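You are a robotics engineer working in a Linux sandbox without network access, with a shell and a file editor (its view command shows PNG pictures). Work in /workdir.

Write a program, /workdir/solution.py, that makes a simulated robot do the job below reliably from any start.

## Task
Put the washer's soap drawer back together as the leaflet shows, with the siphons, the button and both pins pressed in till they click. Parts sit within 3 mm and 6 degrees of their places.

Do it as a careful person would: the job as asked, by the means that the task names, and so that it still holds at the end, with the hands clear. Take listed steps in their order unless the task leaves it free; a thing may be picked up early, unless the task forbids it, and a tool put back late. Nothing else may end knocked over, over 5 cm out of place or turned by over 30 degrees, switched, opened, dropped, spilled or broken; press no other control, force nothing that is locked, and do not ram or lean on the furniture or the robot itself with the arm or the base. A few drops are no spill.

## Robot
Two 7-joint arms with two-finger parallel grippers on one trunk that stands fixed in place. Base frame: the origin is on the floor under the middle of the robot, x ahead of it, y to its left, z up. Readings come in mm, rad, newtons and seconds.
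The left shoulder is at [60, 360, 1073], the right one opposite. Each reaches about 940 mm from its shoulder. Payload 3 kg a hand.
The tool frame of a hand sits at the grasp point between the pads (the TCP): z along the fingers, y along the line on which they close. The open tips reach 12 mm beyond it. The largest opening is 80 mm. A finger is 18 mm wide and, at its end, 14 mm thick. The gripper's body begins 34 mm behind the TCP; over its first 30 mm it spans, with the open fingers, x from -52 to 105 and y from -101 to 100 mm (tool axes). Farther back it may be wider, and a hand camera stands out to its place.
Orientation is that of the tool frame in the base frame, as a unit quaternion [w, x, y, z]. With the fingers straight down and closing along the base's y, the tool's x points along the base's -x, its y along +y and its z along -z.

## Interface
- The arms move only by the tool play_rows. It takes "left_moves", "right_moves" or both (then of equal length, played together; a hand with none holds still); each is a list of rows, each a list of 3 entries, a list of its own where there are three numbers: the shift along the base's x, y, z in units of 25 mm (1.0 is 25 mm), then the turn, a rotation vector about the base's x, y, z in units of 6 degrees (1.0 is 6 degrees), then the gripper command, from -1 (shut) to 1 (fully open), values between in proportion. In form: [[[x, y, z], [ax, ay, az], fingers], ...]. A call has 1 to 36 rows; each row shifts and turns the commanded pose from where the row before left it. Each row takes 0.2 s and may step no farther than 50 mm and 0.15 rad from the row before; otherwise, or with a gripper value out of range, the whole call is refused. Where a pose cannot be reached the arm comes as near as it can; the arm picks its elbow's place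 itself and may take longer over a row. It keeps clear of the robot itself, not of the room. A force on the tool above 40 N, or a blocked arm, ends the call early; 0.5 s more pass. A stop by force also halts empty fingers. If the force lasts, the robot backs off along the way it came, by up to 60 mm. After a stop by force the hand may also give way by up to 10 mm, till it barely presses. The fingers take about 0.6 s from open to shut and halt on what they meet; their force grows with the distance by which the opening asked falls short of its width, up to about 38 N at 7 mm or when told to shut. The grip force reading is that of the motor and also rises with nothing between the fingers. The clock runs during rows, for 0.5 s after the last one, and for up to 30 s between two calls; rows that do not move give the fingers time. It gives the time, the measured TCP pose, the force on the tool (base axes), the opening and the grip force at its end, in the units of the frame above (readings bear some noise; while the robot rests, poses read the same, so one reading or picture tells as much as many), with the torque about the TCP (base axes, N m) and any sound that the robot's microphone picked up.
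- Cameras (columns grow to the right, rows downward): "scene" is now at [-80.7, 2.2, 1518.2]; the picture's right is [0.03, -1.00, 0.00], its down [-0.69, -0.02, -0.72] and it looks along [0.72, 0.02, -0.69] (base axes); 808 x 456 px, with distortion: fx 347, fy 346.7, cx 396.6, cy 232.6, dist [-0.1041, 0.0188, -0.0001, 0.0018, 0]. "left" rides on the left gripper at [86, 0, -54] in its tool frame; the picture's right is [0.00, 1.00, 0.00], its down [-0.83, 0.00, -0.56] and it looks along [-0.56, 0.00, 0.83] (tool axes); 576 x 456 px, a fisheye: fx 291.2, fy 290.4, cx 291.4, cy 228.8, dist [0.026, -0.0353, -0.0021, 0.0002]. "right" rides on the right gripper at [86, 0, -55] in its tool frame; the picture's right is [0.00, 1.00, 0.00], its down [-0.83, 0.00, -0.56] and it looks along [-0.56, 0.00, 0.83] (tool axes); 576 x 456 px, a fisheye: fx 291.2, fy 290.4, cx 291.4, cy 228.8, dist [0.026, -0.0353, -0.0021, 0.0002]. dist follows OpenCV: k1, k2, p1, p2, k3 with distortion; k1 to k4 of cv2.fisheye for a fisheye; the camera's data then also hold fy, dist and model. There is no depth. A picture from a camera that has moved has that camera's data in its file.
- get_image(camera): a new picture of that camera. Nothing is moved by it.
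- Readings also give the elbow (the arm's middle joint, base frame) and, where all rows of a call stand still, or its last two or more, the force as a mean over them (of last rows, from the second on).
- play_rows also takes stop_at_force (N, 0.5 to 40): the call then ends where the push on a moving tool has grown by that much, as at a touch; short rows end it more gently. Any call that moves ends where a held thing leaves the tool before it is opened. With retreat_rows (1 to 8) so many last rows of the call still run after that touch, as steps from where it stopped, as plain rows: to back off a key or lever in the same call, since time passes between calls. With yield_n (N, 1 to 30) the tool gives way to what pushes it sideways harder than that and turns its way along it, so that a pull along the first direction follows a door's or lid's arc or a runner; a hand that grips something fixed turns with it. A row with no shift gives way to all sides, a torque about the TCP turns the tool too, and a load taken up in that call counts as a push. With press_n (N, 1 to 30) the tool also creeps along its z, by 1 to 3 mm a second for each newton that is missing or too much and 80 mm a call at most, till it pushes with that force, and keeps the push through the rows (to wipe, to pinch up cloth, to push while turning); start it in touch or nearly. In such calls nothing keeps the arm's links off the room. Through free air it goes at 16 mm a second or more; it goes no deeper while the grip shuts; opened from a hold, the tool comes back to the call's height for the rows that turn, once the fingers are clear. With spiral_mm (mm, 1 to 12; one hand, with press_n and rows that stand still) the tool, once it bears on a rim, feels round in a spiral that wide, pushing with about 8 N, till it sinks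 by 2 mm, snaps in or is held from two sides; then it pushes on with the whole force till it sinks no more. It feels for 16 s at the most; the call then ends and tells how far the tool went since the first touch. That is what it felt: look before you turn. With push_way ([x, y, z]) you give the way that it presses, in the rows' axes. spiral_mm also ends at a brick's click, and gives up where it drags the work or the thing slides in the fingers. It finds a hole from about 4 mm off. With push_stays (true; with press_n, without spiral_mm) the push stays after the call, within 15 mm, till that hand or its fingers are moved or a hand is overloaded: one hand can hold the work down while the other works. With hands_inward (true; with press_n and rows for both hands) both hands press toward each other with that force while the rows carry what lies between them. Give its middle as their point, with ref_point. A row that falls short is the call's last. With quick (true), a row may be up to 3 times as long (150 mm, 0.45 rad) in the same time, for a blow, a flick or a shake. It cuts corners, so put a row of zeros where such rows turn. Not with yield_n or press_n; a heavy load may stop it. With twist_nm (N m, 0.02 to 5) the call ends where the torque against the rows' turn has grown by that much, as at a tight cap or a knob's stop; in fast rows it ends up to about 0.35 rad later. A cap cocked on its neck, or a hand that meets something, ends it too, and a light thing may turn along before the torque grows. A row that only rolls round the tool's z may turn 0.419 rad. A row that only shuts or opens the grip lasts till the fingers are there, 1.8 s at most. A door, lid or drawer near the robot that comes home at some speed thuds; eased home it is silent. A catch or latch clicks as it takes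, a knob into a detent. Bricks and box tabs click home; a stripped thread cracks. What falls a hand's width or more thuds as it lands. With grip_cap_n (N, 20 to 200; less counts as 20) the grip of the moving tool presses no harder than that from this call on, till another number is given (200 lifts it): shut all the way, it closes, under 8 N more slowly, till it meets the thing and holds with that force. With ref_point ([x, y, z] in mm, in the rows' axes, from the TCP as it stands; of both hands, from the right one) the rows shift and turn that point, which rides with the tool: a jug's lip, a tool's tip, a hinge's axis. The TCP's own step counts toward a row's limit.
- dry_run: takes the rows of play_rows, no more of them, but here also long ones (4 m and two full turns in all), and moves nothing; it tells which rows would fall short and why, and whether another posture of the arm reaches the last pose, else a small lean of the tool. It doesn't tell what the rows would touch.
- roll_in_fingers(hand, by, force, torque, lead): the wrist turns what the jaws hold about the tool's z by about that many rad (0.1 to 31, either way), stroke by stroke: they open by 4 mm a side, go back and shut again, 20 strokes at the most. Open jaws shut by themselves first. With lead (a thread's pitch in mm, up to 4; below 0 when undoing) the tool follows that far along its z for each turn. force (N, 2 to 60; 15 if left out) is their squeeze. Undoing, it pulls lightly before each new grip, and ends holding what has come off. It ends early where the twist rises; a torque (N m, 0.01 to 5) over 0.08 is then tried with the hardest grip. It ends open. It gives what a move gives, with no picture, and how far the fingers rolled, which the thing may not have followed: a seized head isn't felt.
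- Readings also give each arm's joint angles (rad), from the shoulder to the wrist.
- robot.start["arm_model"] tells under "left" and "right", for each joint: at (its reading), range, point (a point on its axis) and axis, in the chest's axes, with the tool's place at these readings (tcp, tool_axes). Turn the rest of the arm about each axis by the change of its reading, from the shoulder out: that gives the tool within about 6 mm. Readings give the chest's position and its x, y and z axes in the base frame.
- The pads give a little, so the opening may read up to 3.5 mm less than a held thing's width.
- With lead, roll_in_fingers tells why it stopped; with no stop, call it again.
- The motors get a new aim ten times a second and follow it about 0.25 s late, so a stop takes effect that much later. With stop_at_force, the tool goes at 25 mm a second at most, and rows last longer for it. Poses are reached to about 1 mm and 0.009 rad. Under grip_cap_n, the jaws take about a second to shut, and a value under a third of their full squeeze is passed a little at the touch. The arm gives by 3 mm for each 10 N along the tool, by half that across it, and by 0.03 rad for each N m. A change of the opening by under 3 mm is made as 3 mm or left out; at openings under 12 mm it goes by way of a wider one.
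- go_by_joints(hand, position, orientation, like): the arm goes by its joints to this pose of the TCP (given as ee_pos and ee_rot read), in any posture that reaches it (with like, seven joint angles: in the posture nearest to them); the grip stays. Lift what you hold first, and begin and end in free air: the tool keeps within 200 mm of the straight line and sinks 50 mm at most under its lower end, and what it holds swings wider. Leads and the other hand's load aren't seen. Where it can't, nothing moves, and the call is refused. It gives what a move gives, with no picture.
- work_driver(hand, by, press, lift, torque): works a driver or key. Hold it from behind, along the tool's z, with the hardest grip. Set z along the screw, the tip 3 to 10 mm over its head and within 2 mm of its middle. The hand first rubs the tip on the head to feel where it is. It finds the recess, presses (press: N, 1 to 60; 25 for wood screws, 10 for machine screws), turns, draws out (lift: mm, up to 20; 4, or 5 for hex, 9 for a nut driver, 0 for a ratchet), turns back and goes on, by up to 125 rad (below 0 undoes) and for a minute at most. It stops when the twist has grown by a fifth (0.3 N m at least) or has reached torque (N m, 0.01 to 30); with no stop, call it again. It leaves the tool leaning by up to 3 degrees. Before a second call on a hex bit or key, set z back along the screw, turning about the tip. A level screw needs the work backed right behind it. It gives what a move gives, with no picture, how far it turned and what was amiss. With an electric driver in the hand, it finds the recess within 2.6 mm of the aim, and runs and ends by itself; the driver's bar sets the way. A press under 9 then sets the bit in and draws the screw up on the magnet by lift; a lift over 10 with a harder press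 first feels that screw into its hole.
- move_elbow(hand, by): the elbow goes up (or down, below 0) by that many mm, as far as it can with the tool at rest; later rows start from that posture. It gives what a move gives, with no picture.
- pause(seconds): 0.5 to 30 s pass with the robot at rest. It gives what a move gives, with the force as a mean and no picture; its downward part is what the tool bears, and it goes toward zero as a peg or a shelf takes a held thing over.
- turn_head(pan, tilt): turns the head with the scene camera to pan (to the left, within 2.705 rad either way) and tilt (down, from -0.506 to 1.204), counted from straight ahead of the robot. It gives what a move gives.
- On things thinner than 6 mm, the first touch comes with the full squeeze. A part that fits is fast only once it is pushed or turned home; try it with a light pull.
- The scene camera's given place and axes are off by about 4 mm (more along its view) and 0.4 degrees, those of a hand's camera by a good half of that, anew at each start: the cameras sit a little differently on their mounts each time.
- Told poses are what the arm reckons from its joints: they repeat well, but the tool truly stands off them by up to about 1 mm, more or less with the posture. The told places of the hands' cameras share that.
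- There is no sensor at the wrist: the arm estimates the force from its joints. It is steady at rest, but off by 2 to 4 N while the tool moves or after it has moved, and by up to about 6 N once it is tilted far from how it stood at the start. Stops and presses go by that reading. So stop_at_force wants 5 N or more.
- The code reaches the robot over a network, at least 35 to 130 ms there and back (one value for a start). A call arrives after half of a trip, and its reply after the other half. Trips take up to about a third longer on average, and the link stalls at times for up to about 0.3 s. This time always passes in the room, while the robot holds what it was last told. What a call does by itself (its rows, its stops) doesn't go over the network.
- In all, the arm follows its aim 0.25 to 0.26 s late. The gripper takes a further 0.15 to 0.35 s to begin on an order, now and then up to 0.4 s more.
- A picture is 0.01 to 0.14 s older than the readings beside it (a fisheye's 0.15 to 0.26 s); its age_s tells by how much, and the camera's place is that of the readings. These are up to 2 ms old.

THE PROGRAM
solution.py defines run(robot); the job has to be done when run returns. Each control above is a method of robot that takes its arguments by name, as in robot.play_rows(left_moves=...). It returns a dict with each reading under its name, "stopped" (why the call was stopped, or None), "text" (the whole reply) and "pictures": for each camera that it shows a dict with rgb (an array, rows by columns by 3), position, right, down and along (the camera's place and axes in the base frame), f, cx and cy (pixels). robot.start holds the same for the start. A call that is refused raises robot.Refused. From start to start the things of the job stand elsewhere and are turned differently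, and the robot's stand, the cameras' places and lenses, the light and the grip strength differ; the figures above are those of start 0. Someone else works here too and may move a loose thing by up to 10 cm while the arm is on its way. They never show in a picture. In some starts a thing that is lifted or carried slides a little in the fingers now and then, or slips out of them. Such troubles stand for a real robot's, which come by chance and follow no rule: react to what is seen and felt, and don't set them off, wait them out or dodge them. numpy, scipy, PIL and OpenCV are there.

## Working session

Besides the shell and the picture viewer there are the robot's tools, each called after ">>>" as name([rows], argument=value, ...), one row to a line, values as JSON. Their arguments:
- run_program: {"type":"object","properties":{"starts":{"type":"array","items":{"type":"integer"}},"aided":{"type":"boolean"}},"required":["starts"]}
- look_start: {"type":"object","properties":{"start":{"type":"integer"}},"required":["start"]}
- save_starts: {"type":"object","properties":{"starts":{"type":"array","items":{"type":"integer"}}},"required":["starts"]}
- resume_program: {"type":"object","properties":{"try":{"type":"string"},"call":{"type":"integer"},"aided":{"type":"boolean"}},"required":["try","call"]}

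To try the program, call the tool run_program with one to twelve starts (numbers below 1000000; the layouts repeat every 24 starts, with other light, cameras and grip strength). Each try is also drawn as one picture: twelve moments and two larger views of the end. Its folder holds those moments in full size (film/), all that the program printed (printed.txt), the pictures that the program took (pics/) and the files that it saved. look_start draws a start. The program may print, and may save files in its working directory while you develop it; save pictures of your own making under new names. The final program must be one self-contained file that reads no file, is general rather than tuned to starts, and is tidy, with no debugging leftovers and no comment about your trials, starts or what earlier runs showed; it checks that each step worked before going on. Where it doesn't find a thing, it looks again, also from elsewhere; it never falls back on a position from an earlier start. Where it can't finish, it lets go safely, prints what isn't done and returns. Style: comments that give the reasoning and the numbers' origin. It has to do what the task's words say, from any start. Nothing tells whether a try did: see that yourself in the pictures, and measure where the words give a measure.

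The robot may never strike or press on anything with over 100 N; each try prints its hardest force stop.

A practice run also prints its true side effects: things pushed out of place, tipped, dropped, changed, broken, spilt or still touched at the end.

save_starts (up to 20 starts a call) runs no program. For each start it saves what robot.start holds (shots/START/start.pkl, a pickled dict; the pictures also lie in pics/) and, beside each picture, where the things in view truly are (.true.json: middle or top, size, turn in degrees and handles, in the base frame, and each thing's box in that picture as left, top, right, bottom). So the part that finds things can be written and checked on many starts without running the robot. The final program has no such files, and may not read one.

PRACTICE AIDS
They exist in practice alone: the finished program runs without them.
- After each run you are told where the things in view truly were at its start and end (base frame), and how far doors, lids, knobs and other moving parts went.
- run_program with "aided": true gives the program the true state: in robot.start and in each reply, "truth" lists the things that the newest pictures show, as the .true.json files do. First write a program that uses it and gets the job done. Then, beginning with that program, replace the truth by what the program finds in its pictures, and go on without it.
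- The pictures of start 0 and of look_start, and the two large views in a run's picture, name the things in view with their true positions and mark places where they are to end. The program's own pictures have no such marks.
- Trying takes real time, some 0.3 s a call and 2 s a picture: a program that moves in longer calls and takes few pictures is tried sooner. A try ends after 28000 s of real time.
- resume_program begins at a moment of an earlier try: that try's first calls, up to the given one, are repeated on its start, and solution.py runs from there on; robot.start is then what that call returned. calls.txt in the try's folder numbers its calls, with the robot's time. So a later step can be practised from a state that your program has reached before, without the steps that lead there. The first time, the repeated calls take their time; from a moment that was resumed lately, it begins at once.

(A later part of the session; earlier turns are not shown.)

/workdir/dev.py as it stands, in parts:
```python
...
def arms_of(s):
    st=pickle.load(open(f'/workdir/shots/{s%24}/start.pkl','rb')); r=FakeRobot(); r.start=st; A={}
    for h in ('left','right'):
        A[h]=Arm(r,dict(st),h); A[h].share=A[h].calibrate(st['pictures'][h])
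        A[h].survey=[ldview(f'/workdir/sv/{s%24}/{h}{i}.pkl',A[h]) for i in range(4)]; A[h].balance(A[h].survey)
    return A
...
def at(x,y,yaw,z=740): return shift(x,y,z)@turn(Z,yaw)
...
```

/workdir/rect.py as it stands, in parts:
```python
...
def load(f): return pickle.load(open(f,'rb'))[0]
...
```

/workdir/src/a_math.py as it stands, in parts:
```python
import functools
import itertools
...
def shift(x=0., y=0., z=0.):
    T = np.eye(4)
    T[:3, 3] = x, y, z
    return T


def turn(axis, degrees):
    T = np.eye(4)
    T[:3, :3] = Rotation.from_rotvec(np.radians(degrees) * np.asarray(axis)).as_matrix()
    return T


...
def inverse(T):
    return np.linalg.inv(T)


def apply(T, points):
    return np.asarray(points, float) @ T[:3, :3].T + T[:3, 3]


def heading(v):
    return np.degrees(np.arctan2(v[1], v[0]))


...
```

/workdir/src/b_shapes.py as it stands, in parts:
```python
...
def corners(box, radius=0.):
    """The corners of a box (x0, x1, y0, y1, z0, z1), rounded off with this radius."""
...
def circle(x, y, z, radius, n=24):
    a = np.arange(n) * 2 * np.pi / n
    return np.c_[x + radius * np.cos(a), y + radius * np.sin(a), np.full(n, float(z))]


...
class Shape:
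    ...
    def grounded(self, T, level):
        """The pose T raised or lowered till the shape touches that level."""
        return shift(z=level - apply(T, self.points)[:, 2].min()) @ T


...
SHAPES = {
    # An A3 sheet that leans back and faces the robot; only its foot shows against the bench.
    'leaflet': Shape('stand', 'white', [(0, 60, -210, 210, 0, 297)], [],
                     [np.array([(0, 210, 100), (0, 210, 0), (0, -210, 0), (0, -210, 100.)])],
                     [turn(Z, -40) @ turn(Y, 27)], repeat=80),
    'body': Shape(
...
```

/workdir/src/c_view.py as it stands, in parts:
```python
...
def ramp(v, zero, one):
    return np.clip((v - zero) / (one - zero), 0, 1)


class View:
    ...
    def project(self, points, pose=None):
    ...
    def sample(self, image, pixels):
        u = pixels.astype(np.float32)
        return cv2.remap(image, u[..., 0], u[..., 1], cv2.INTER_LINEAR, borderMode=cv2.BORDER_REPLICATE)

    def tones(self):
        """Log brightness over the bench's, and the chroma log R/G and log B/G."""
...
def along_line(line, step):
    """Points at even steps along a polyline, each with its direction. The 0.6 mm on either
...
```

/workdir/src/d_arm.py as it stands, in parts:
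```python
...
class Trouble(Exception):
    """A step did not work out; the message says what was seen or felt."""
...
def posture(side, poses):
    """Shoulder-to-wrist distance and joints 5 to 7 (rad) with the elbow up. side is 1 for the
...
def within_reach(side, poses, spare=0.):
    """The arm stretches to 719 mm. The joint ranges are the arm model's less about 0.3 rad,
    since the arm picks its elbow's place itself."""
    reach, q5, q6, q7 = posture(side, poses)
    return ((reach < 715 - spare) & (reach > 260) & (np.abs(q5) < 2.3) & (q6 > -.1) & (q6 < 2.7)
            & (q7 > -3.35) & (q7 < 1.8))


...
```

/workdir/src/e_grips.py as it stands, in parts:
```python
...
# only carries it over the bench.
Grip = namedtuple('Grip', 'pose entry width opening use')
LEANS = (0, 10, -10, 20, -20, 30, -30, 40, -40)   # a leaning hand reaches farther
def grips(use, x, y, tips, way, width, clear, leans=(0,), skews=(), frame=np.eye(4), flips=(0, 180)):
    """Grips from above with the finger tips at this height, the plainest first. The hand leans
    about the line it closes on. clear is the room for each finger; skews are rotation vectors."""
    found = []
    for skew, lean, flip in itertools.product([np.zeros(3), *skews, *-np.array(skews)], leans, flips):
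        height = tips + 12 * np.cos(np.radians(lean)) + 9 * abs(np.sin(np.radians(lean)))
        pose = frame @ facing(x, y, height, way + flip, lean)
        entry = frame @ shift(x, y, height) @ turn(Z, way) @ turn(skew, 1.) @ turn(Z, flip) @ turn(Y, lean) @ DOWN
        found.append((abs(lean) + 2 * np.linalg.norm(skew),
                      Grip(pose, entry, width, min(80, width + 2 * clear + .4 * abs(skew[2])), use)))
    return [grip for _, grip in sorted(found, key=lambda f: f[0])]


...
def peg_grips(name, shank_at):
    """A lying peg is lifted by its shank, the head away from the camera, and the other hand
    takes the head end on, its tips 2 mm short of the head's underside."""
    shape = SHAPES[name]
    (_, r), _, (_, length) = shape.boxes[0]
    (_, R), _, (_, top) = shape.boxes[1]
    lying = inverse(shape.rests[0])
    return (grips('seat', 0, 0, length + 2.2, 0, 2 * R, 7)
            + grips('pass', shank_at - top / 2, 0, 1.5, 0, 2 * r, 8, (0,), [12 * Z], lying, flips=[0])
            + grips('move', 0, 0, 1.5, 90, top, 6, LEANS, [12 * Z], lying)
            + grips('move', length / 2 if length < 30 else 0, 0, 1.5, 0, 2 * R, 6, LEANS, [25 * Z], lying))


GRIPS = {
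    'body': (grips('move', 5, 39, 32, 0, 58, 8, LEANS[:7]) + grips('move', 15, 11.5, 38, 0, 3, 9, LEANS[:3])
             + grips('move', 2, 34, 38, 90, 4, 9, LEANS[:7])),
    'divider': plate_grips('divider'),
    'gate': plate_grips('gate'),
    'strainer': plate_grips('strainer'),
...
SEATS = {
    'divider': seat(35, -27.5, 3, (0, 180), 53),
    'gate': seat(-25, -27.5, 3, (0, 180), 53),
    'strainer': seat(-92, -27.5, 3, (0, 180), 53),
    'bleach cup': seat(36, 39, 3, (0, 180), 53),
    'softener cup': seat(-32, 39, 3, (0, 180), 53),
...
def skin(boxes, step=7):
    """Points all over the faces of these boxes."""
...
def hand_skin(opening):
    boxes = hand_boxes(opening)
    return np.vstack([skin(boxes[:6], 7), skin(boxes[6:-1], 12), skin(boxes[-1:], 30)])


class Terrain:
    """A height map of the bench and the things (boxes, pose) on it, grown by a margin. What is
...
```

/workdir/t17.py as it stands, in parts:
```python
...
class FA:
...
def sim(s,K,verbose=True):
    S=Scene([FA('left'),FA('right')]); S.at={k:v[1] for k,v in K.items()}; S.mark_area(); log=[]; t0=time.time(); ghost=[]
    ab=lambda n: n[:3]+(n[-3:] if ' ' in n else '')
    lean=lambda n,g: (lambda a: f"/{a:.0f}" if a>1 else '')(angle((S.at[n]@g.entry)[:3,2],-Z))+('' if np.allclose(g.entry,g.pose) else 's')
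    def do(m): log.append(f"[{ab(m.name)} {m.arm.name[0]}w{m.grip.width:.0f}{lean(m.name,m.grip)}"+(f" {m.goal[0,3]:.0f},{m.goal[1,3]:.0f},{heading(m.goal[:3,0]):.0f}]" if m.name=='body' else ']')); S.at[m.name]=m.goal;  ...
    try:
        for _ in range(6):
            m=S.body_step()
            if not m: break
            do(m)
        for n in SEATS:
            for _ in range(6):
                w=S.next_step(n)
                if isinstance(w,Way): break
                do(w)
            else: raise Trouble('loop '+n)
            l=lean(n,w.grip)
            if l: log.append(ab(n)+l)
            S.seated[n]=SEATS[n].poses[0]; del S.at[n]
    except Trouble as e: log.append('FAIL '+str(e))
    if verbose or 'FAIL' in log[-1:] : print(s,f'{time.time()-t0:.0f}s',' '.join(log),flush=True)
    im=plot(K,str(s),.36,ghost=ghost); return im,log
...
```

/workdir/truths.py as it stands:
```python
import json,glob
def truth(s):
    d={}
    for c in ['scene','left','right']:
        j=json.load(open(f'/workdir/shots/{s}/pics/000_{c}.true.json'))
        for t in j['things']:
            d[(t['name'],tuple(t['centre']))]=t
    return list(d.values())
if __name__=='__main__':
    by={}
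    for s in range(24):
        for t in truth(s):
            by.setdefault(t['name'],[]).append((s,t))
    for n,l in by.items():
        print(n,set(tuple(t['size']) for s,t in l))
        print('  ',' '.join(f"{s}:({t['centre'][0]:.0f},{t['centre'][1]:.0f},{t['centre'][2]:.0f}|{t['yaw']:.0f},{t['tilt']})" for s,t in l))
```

```bash
cd /workdir; cat > src/f_plan.py <<'E'
# ------------------------------------------------------------------ planning

# How a part gets to its seat: the arm that picks it up and its grip, then the arm that takes it
# over, or None.
Way = namedtuple('Way', 'arm grip taker')
# How a thing gets to another place on the bench.
Move = namedtuple('Move', 'name arm grip goal')


def can_hold(arm, tools, opening, terrain, spare=0.):
    """True for tool poses that point down, are within reach and leave the hand clear."""
    ok = tools[:, 2, 2] < -.7
    if ok.any():
        ok[ok] = within_reach(arm.side, tools[ok], spare)
        ok[ok] = terrain.gap(tools[ok], hand_skin(round(opening))) > 0
    return ok


def distance_to(box, frames, points):
    """For each level frame the least distance, seen from above, from the points to a box in it."""
    local = (points[None, :, :2] - frames[:, None, :2, 3]) @ frames[:, :2, :2]
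    return np.linalg.norm(local - np.clip(local, box[:2, 0], box[:2, 1]), axis=-1).min(1)


def bounds(points):
    return np.c_[points.min(0), points.max(0)]


class Scene:
    """What is known of the things, and the choice of grips and places."""

    def __init__(self, arms):
        self.arms = arms
        self.at = {}        # poses of the things on the bench
        self.seated = {}    # poses of the fitted parts in the body's frame
        self.area = None    # the bench, as far as things were seen to stand on it

    def pose(self, name):
        return self.at['body'] @ self.seated[name] if name in self.seated else self.at[name]

    def solids(self, *but):
        return [(SHAPES[n].boxes, self.pose(n)) for n in [*self.at, *self.seated] if n not in but]

    def footprint(self, name):
        """Points round the thing's outline as seen from above."""
        hull = cv2.convexHull(apply(self.at[name], SHAPES[name].points)[:, :2].astype(np.float32))[:, 0]
        return along_line(np.c_[np.vstack([hull, hull[:1]]), np.zeros(len(hull) + 1)], 8)[0]

    def spots(self, name, step, twist):
        """Poses all over the bench for a thing lying as it does now, and how far each keeps
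        from the rim of the known area."""
        shape, now = SHAPES[name], self.at[name]
        grid = [np.arange(lo, hi, step) for lo, hi in self.area[:2]]
        turns = [turn(Z, t) @ shift(*-apply(now, shape.middle)[:2]) @ now for t in np.arange(0, 360, twist)]
        poses = (np.array([shift(*p) for p in itertools.product(*grid)])[:, None] @ turns).reshape(-1, 4, 4)
        p = corners(bounds(shape.points)) @ poses[:, :2, :3].transpose(0, 2, 1) + poses[:, None, :2, 3]
        inside = np.minimum(p - self.area[:2, 0], self.area[:2, 1] - p).min((1, 2))
        return poses[inside > 10], inside[inside > 10]

    def seat_choices(self, name, arm, grip, terrain):
        """The poses in the body in which this arm can fit the part with this grip."""
        poses = np.array(SEATS[name].poses)
        goals = self.at['body'] @ poses
        return poses[can_hold(arm, goals @ grip.pose, grip.width + 6, terrain)
                     & (terrain.gap(goals, skin(SHAPES[name].boxes)) > -1)]

    def seat_terrain(self, name, *but):
        return Terrain(self.solids('body', name, *self.seated, *but))

    def ways(self, name, *but):
        """Every way that ends in the seat, wherever the part may lie."""
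        terrain = self.seat_terrain(name, *but)
        direct = [Way(arm, grip, None) for grip in GRIPS[name] if grip.use == 'seat' for arm in self.arms
                  if len(self.seat_choices(name, arm, grip, terrain))]
        return direct + [Way(arm, grip, taker) for grip in GRIPS[name] if grip.use == 'pass'
                         for arm, taker in (self.arms, self.arms[::-1]) if any(w.arm is taker for w in direct)]

    def way(self, name):
        """The plainest way from where the part lies, or None."""
        terrain = Terrain(self.solids(name))
        for way in self.ways(name):
            if can_hold(way.arm, self.at[name][None] @ way.grip.entry, way.grip.opening, terrain)[0]:
                return way

    def lifts(self, name, *but):
        """The arms and grips that can lift the thing where it lies."""
        terrain = Terrain(self.solids(name, *but))
        return [(arm, grip) for grip in GRIPS[name] for arm in self.arms
                if can_hold(arm, self.at[name][None] @ grip.entry, grip.opening, terrain)[0]]

    def carries(self, name, poses, *but):
        """Moves to those of the poses that one grip can both start from and end at, in their order."""
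        terrain = Terrain(self.solids(name, *but))
        lifts = self.lifts(name, *but)[:12]
        for i in range(0, len(poses) if lifts else 0, 40):
            for arm, grip in lifts:
                ok = can_hold(arm, poses[i:i + 40] @ grip.pose, grip.opening, terrain, 10)
                if ok.any():
                    yield Move(name, arm, grip, poses[i + ok.argmax()])

    def move_aside(self, name, keep_clear=None):
        """A move to a roomy place from which the part can go on to its seat, or None. With
        keep_clear, getting off those points is enough."""
        shape, now = SHAPES[name], self.at[name]
        poses, inside = self.spots(name, 25, 30)
        level = shift(*-apply(now, shape.middle)[:2]) @ now
        outline, frames = bounds(apply(level, shape.points)), poses @ inverse(level)
        room = distance_to(outline, frames, np.vstack([self.footprint(n) for n in self.at if n != name]))
        terrain = Terrain(self.solids(name))
        ok = (room > 15) & (terrain.gap(poses, shape.middle[None]) > 0)
        if keep_clear is not None:
            ok &= distance_to(outline, frames, keep_clear) > 25
        cost = (np.linalg.norm(frames[:, :2, 3] - apply(now, shape.middle)[:2], axis=1) / 8
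                - np.minimum(room, 90) - np.minimum(inside, 50))
        poses = poses[ok][np.argsort(cost[ok])]
        onward = np.zeros(len(poses), bool)
        for way in self.ways(name):
            if np.allclose(way.grip.entry, way.grip.pose) and not way.grip.lean:
                onward[~onward] = can_hold(way.arm, poses[~onward] @ way.grip.pose, way.grip.opening + 10, terrain, 30)
        move = next(self.carries(name, poses[onward]), None)
        return move if move or keep_clear is None else next(self.carries(name, poses), None)

    def body_costs(self, poses, spare):
        """For each pose of the body, about how many extra moves the parts' reach would call for."""
        cost = np.zeros(len(poses))
        for name in SEATS.keys() & self.at.keys():
            kind, place = SHAPES[name].kind, self.at[name][:2, 3]
            fits = {arm: np.any([within_reach(arm.side, poses @ pose @ grip.pose, spare) for pose in SEATS[name].poses
                                 for grip in GRIPS[name][:2 // len(SEATS[name].poses)]], 0) for arm in self.arms}
            lifters = {a for a in self.arms if a.side * place[1] >= 0 or np.hypot(*place - (60, 360 * a.side)) < 770}
            setters = [a for a in self.arms if (lifters - {a} if kind == 'peg' else a in lifters)]
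            cost += np.where(np.any([fits[a] for a in setters], 0), 0,
                             np.where(np.any(list(fits.values()), 0) & (kind != 'plate'), 1.5, 100))
        return cost

    def body_step(self, stay=True):
        """The next move toward a place for the body where the hands can fit all that is left, or
        None if it stands well. A move counts 1, and a thing that stands close part of one."""
        now = self.at['body']
        poses = self.spots('body', 20, 15)[0]
        poses = np.vstack([now[None], poses[(np.abs(poses[:, 1, 3]) < 260) & (poses[:, 0, 3] < 780)]])
        shifts = np.linalg.norm((poses - now)[:, :3, 3], axis=1)
        cost = self.body_costs(poses, 25) + 1 + shifts / 500 + 100 * (shifts < 30) * (not stay)
        cost[0] = self.body_costs(now[None], 5)[0] if stay else 100
        least, blocks = np.r_[4, np.full(len(poses) - 1, 15)], {}
        for name in self.at.keys() - {'body'}:
            kind = SHAPES[name].kind
            length = 147 if kind == 'stand' or 'pin' in name else 122   # these are still there when the front is on
            gap = distance_to(np.array([(-115, length), (-70, 70)]), poses, self.footprint(name))
            blocks[name] = gap < least
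            cost += np.where(blocks[name], 100 if kind in ('stand', 'plate') else 1.5,
                             .6 * ramp(gap, 100 if kind == 'peg' else 45, 15))
        for i in np.argsort(cost)[:150]:
            if cost[i] > 99:
                break
            if i == 0:
                return None
            blockers = [n for n in sorted(blocks) if blocks[n][i]]
            move = next(self.carries('body', poses[i:i + 1], *blockers), None)
            if move and blockers:
                move = self.move_aside(blockers[0], apply(poses[i], skin([[(-125, 150), (-80, 80), (0, 1)]], 15)))
            if move:
                return move
        raise Trouble('no place was found for the body that both hands can work at')

    def next_step(self, name):
        """The way to the part's seat if there is one, else a move that should open one."""
        step = self.way(name) or (self.ways(name) and self.move_aside(name))
        if step:
            return step
        places = [apply(T, SHAPES[name].middle) for T in (self.at[name], self.at['body'] @ SEATS[name].poses[0])]
        around = np.vstack([p + circle(0, 0, 0, r) for p in places for r in (1, 50, 100)])
        movable = [n for n in self.at if n in GRIPS and n != name and SHAPES[n].kind != 'plate'
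                   and distance_to(np.zeros((2, 2)), np.array([shift(*p) for p in places]), self.footprint(n)).min() < 200]
        movable.sort(key=lambda n: n == 'body')
        for group in [*itertools.combinations(movable, 1), *itertools.combinations(movable, 2)]:
            if self.ways(name, *group) and self.lifts(name, *group):
                for other in group:
                    move = other != 'body' and self.move_aside(other, around)
                    if move:
                        return move
        return self.body_step(stay=False)


E
python - <<'E'
p='src/e_grips.py'; s=open(p).read()
s=s.replace("'pose entry width opening use')","'pose entry width opening use lean')").replace("abs(skew[2])), use)))","abs(skew[2])), use, lean)))")
open(p,'w').write(s)
p='t17.py'; s=open(p).read()
s=s.replace("S.at={k:v[1] for k,v in K.items()}; S.mark_area();","S.at={k:SHAPES[k].grounded(v[1],746 if SHAPES[k].kind=='plate' else 740) for k,v in K.items()}; S.area=bounds(np.vstack([S.footprint(n) for n in S.at]));")
open(p,'w').write(s)
E
cat > all17.sh <<'E'
export OMP_NUM_THREADS=1 OPENBLAS_NUM_THREADS=1; (python t17.py tmp/a.png 0 1 2 3 4 5 6 7 8 9 10 11 > tmp/o1 2>&1 & python t17.py tmp/b.png 12 13 14 15 16 17 18 19 20 21 22 23 > tmp/o2 2>&1; wait); cat tmp/o1 tmp/o2 | cut -c1-220
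E
bash all17.sh
```

```text
0 17s [blecup lw10] [blecup lw10] [cov lw12] [cov lw12/20] [bod rw58/20 708,75,-104] cov/20 fro/20
1 5s [cov lw12] [bod lw58 687,71,-143] gat/3s [sofhon rw54] [but rw29/10] [bod lw58 661,88,7] [bod lw58 686,71,-128] [bod lw58 661,88,7] [bod lw58 686,71,-128] [bod lw58 661,88,7] [bod lw58 686,71,-128] FAIL loop first p
2 2s [bod rw58 651,51,158] [blehon rw54s] sofhons
3 2s [bod lw58 695,231,-173] [sofhon lw18] [but rw29]
4 1s [bod lw58 704,179,-177] sofhons fro/4s [firpin rw33/30]
5 2s [cov lw12] [bod lw58 645,46,169] blehons [sofhon rw54] [but rw29]
6 3s [bod lw58 582,54,-172] [fro rw8] [but lw22] [firpin rw33/10]
7 2s [sofcup rw10] [bod rw58/20 659,-35,-99] [but rw29s] fro/30 [firpin lw33/10]
8 1s cov/10 [secpin rw33]
9 2s [bod lw58 633,-15,-154] [firpin rw33/10] secpins
10 2s [bod lw4/20 681,141,-84] [but rw29]
11 1s [bod lw58 598,117,-116]
12 7s [blecup lw10] [bod rw58 689,129,153] [blehon rw54] [but rw29] firpins
13 2s [bod lw58 743,130,-106] [sofcup lw62/20] [blehon rw54] [sofhon lw54/10] [fro rw8] [but rw29/40] [secpin lw33/10]
14 1s [but rw29/20] [firpin lw33]
15 1s [bod lw58/20 666,180,-74] [but rw29/20] secpins
16 2s [bod lw58/10 749,155,84] [blehon rw54/20] [sofhon rw54/10] [firpin rw33] secpins
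17 2s [bod lw58 675,133,-71] [sofhon rw54/10] [but lw29] fro/4s
18 2s [bod rw58 699,25,-120] [blehon rw54] [secpin rw33]
19 2s [cov lw12] [bod lw58 672,141,151] [sofcup lw50/10] [blehon rw54] buts
20 2s [sofcup lw50/20] [blehon lw54] [sofhon rw54] buts
21 2s [bod lw58 617,-35,-100] [sofhon rw54] [secpin rw16]
22 3s [sofhon rw54] [but rw29] [bod lw58 553,138,19] secpins
23 2s [bod lw58 680,46,-98] [sofcup lw50/10] [sofhon rw54] [but rw29/10]
```

View /workdir/tmp/a.png

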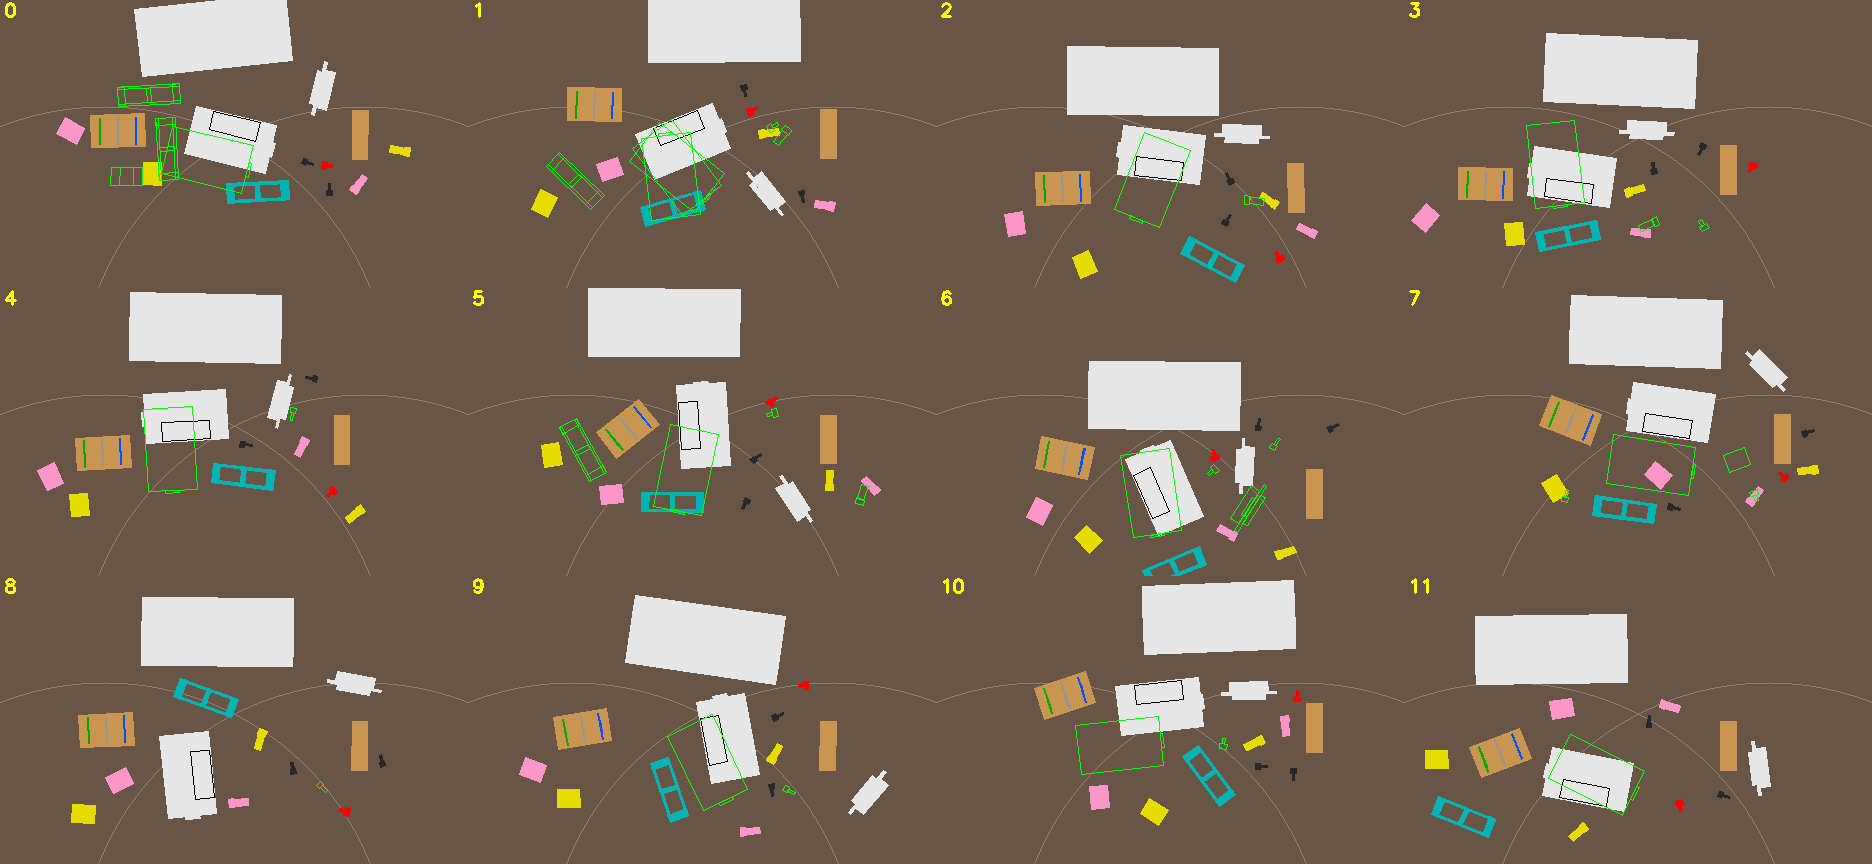

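```bash
cd /workdir; cat > t18.py <<'E'
from dev import *
ims=[]
for s in range(24):
    A=arms_of(s); K=pickle.load(open(f'tmp/known{s}.pkl','rb')); xs=np.arange(250,640,2.); o=[]
    for v,ys in ((A['left'].survey[0],np.arange(250,520,10.)),(A['right'].survey[0],np.arange(-480,-230,10.))):
        P=np.stack(np.broadcast_arrays(xs[:,None],ys,740.),-1); L=v.sample(v.tones()[0],v.project(P)); m=np.median(L[:-4]-L[4:],1); i=np.abs(m).argmax(); o.append(f'{xs[i+2]:.0f}({m[i]:.2f})')
    print(s,*o,'holder',K['pin holder'][1][0,3].round(),'minx',min(apply(T,SHAPES[k].points)[:,0].min() for k,(b,T) in K.items()).round(),end=' | ' if s%3<2 else '\n')
E
python t18.py
```

```text
0 496(0.22) 500(0.20) holder 777.0 minx 587.0 | 1 496(0.23) 498(0.24) holder 780.0 minx 523.0 | 2 352(-0.60) 352(-0.20) holder 630.0 minx 366.0
3 594(-0.44) 340(-0.14) holder 679.0 minx 452.0 | 4 356(-0.22) 360(-0.13) holder 730.0 minx 499.0 | 5 448(0.25) 448(0.19) holder 731.0 minx 501.0
6 300(-0.89) 304(-0.27) holder 578.0 minx 317.0 | 7 356(-0.17) 448(0.17) holder 731.0 minx 498.0 | 8 402(-0.22) 338(-0.10) holder 679.0 minx 464.0
9 338(-0.19) 336(-0.11) holder 679.0 minx 429.0 | 10 358(-0.28) 450(0.22) holder 729.0 minx 460.0 | 11 336(-0.18) 340(-0.13) holder 679.0 minx 416.0
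12 498(0.22) 496(0.17) holder 783.0 minx 505.0 | 13 496(0.22) 470(0.15) holder 780.0 minx 542.0 | 14 352(-0.61) 354(-0.17) holder 631.0 minx 383.0
15 400(-0.12) 340(-0.12) holder 680.0 minx 446.0 | 16 358(-0.19) 450(0.15) holder 729.0 minx 468.0 | 17 356(-0.19) 448(0.18) holder 729.0 minx 475.0
18 338(-0.21) 336(-0.09) holder 679.0 minx 416.0 | 19 352(-0.18) 448(0.19) holder 731.0 minx 487.0 | 20 358(-0.31) 404(-0.20) holder 679.0 minx 433.0
21 338(-0.16) 336(-0.10) holder 679.0 minx 436.0 | 22 352(-0.52) 352(-0.22) holder 630.0 minx 375.0 | 23 336(-0.15) 328(0.09) holder 679.0 minx 379.0
```

```bash
cd /workdir; cat > t16.py <<'E'
from dev import *
for s,n in ((1,'first pin'),(13,'button'),(4,'first pin')):
    K=pickle.load(open(f'tmp/known{s}.pkl','rb')); K2={k:K[k] for k in ('leaflet',)}; o=[]; P=SHAPES[n].grounded(K[n][1],740); print(s,n,heading(P[:3,2]))
    for g in GRIPS[n]:
        T=P@g.entry
        if T[2,2]>-.7: continue
        d,q5,q6,q7=[v[0] for v in posture(-1,T)]
        o.append((d,f"  {g.use} w{g.width:.0f} lean{g.lean} az{heading(-T[:3,2]):.0f} d{d:.0f} q5 {q5:.1f} q6 {q6:.1f} q7 {q7:.1f} "+' '.join(f"{k}:{gp:.0f}" for k,v in K2.items() if (gp:=Terrain([v]).gap([T],hand_skin(g.opening))[0])<0)))
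    print('\n'.join(b for a,b in sorted(o)[:7]))
E
python t16.py
```

```text
1 first pin 8.96876930756193
  move w16 lean-40 az-171 d717 q5 -0.3 q6 0.3 q7 0.3 leaflet:-17
  move w16 lean40 az-171 d717 q5 -0.3 q6 0.3 q7 -2.8 
  move w16 lean-40 az-146 d720 q5 0.5 q6 0.4 q7 -0.7 leaflet:-17
  move w16 lean40 az-146 d720 q5 0.5 q6 0.4 q7 -3.8 
  move w16 lean-40 az164 d727 q5 -0.7 q6 0.6 q7 1.1 leaflet:-17
  move w16 lean40 az164 d727 q5 -0.7 q6 0.6 q7 -2.1 
  move w16 lean-30 az-171 d728 q5 -0.1 q6 0.6 q7 0.2 
13 button -105.51040089092416
  move w29 lean40 az176 d708 q5 -0.8 q6 0.4 q7 -2.1 
  move w29 lean-40 az176 d708 q5 -0.8 q6 0.4 q7 1.0 leaflet:-17
  move w22 lean-40 az-131 d709 q5 0.8 q6 0.5 q7 -1.2 leaflet:-17
  move w22 lean40 az-131 d709 q5 0.8 q6 0.5 q7 1.9 
  move w29 lean40 az164 d714 q5 -0.8 q6 0.6 q7 -1.9 
  move w29 lean-40 az164 d714 q5 -0.8 q6 0.6 q7 1.2 leaflet:-17
  move w29 lean-30 az176 d716 q5 -0.4 q6 0.6 q7 0.7 
4 first pin -99.60407873105908
  move w33 lean-40 az-178 d690 q5 -0.5 q6 0.1 q7 0.6 leaflet:-17
  move w33 lean40 az-178 d690 q5 -0.5 q6 0.1 q7 -2.5 
  move w33 lean-40 az170 d696 q5 -0.8 q6 0.3 q7 1.1 leaflet:-17
  move w33 lean40 az170 d696 q5 -0.8 q6 0.3 q7 -2.1 
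  move w33 lean-30 az-178 d698 q5 -0.2 q6 0.4 q7 0.3 
  move w33 lean30 az-178 d698 q5 -0.2 q6 0.4 q7 -2.9 
  move w33 lean-40 az158 d701 q5 -0.9 q6 0.4 q7 1.3 leaflet:-17
```

```bash
cd /workdir; python - <<'E'
p='src/e_grips.py'; s=open(p).read()
s=s.replace("""LEANS, [25 * Z], lying))
""","""LEANS, [25 * Z], lying)
            + grips('move', shank_at - top / 2, 0, 1.5, 0, 2 * r, 8, LEANS, [12 * Z], lying))
""")
open(p,'w').write(s)
p='src/f_plan.py'; s=open(p).read()
s=s.replace('''    def body_step(self, stay=True):
        """The next move toward a place for the body where the hands can fit all that is left, or
        None if it stands well. A move counts 1, and a thing that stands close part of one."""''','''    def body_moves(self, stay=True):
        """The moves that bring the body to a place where the hands can fit all that is left; none
        if it stands well. A move counts 1, and a thing that stands close part of one."""''')
i=s.index("        for i in np.argsort(cost)[:150]:"); j=s.index("    def next_step(")
s=s[:i]+'''        for i in np.argsort(cost)[:150]:
            if cost[i] > 99:
                break
            if i == 0:
                return []
            blockers = [n for n in sorted(blocks) if blocks[n][i]]
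            last = next(self.carries('body', poses[i:i + 1], *blockers), None)
            if last:
                trial, moves = copy.copy(self), []
                for name in blockers:
                    moves.append(trial.move_aside(name, apply(poses[i], skin([[(-125, 150), (-80, 80), (0, 1)]], 15))))
                    trial.at = {**trial.at, name: moves[-1].goal} if moves[-1] else trial.at
                if all(moves):
                    return moves + [last]
        raise Trouble('no place was found for the body that both hands can work at')

'''+s[j:]
s=s.replace('''    def next_step(self, name):
        """The way to the part's seat if there is one, else a move that should open one."""
        step = self.way(name) or (self.ways(name) and self.move_aside(name))
        if step:
            return step
''','''    def freeing_moves(self, name):
        """Moves that should open a way for a part that has none: its own, a neighbour's or the body's."""
        move = self.ways(name) and self.move_aside(name)
        if move:
            return [move]
''').replace("""                    if move:
                        return move
        return self.body_step(stay=False)""","""                    if move:
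                        return [move]
        return self.body_moves(stay=False)""")
open(p,'w').write(s)
p='t17.py'; s=open(p).read()
s=s.replace("""        for _ in range(6):
            m=S.body_step()
            if not m: break
            do(m)
""","""        for m in S.body_moves(): do(m)
""").replace("""                w=S.next_step(n)
                if isinstance(w,Way): break
                do(w)
""","""                w=S.way(n)
                if w: break
                for m in S.freeing_moves(n): do(m)
""")
open(p,'w').write(s)
E
sed -i 's/^import functools/import copy\nimport functools/' src/a_math.py; bash all17.sh | grep -E '^(0|1|12|22) |FAIL'; tail -40 runs/009_start15/calls.txt | cut -c1-150 | head -30; grep -n "" runs/009_start15/solution.py | tail -32
```

```text
0 3s [cov lw12] [bod rw58/20 687,36,-89] fro/20
1 2s [cov lw12] [bod lw58 687,71,-143] gat/3s [sofhon rw54] [but rw29/10] [firpin rw6/30]
12 7s [blecup lw10] [bod rw58 689,129,153] [blehon rw54] [but rw29] firpins
22 3s [sofhon rw54] [but rw29] [bod lw58 553,138,19] secpins
28 24.1 s play_rows
29 24.2 s get_image
30 25.5 s play_rows
31 25.6 s get_image
32 26.8 s play_rows
33 26.9 s get_image
34 29.4 s play_rows
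35 29.4 s get_image
36 32.1 s play_rows
37 36.7 s play_rows
38 38.1 s play_rows
39 39.5 s play_rows
40 40.9 s play_rows
41 42.3 s play_rows
42 43.7 s play_rows
43 46.7 s play_rows
44 51.4 s play_rows
45 52.8 s play_rows
46 54.2 s play_rows
47 55.6 s play_rows
48 57.0 s play_rows
49 58.4 s play_rows
50 61.2 s play_rows
51 62.7 s play_rows
52 64.1 s play_rows
53 65.5 s play_rows
54 66.9 s play_rows
55 68.3 s play_rows
56 69.7 s play_rows
57 70.9 s play_rows
551:    for t in r['truth']:
552:        n=t['name']
553:        if n in T and np.linalg.norm(np.subtract(T[n]['centre'],t['centre']))>3: n+='2'
554:        T.setdefault(n,t)
555:    return T
556:def snap(arm,name):
557:    r=arm.robot.get_image(camera=arm.name); p=r['pictures'][arm.name]
558:    d={k:v for k,v in arm.readings.items() if k not in('pictures','arm_model','truth')}; d['aim']=arm.aim; d['truth']=r.get('truth'); d['hand']=arm.name
559:    pickle.dump((p,d),open(name+'.pkl','wb')); cv2.imwrite(name+'.png',p['rgb'][:,:,::-1])
560:def extra(r): return [l for l in r['text'].split('\n') if not l.startswith(('t:','left_','right_','chest','head','left joints','right joints'))]
561:def at(x,y,yaw,z=740): return shift(x,y,z)@turn(Z,yaw)
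562:def run(robot):
563:    R=dict(robot.start); L,A=Arm(robot,R,'left'),Arm(robot,R,'right')
564:    A.move(facing(350,-560,1000,0))
565:    B=at(728,112,106)@shift(-3.5)
566:    T=B@facing(2,39,85,-90)
567:    L.move(shift(z=80)@T,T,rest=2); snap(L,'tr0')
568:    for i,d in enumerate([(0,0,0),(.4,0,0),(.4,0,0),(.4,0,0),(0,.4,0),(0,.4,0),(0,.4,0),(-1.2,0,0),(0,-1.2,0),(0,0,-10),(0,0,10),(0,0,25),(0,0,-25),(-20,0,0),(20,0,0)]):
569:        L.move(shift(*d)@L.aim,rest=2); snap(L,f'tr{i+1}')
570:    L.fingers(0,5); snap(L,'shut')
571:    for name,P in (('bar',B@facing(105,10,80,-90)),('block',B@facing(-88,24,80,-90)),('bench',facing(600,250,765,0))):
572:        L.move(shift(z=60)@L.aim,shift(z=80)@P,P,rest=3); f0=np.array(L.reading('wrist_force'))
573:        r=L.move(shift(z=-20)@P,step=1.,stop_at_force=5); print(name,L.pose[:3,3],L.reading('wrist_force')-f0,r['stopped'],r['t'])
574:        for k in range(5):
575:            L.move(shift(z=-.7)@L.aim,rest=3); print('   ',L.pose[2,3],L.aim[2,3].round(1),L.reading('wrist_force')-f0)
576:    L.move(shift(z=100)@L.aim)
577:    L.move(facing(350,560,1000,0))
578:    P=facing(560,-250,765,0); A.fingers(0,5); A.move(shift(z=120)@P,P,rest=3); f0=np.array(A.reading('wrist_force'))
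579:    r=A.move(shift(z=-20)@P,step=1.,stop_at_force=5); print('right',A.pose[:3,3],A.reading('wrist_force')-f0,r['stopped'],r['t'])
580:    for k in range(5):
581:        A.move(shift(z=-.7)@A.aim,rest=3); print('   ',A.pose[2,3],A.aim[2,3].round(1),A.reading('wrist_force')-f0)
582:    A.move(shift(z=100)@A.aim)
```

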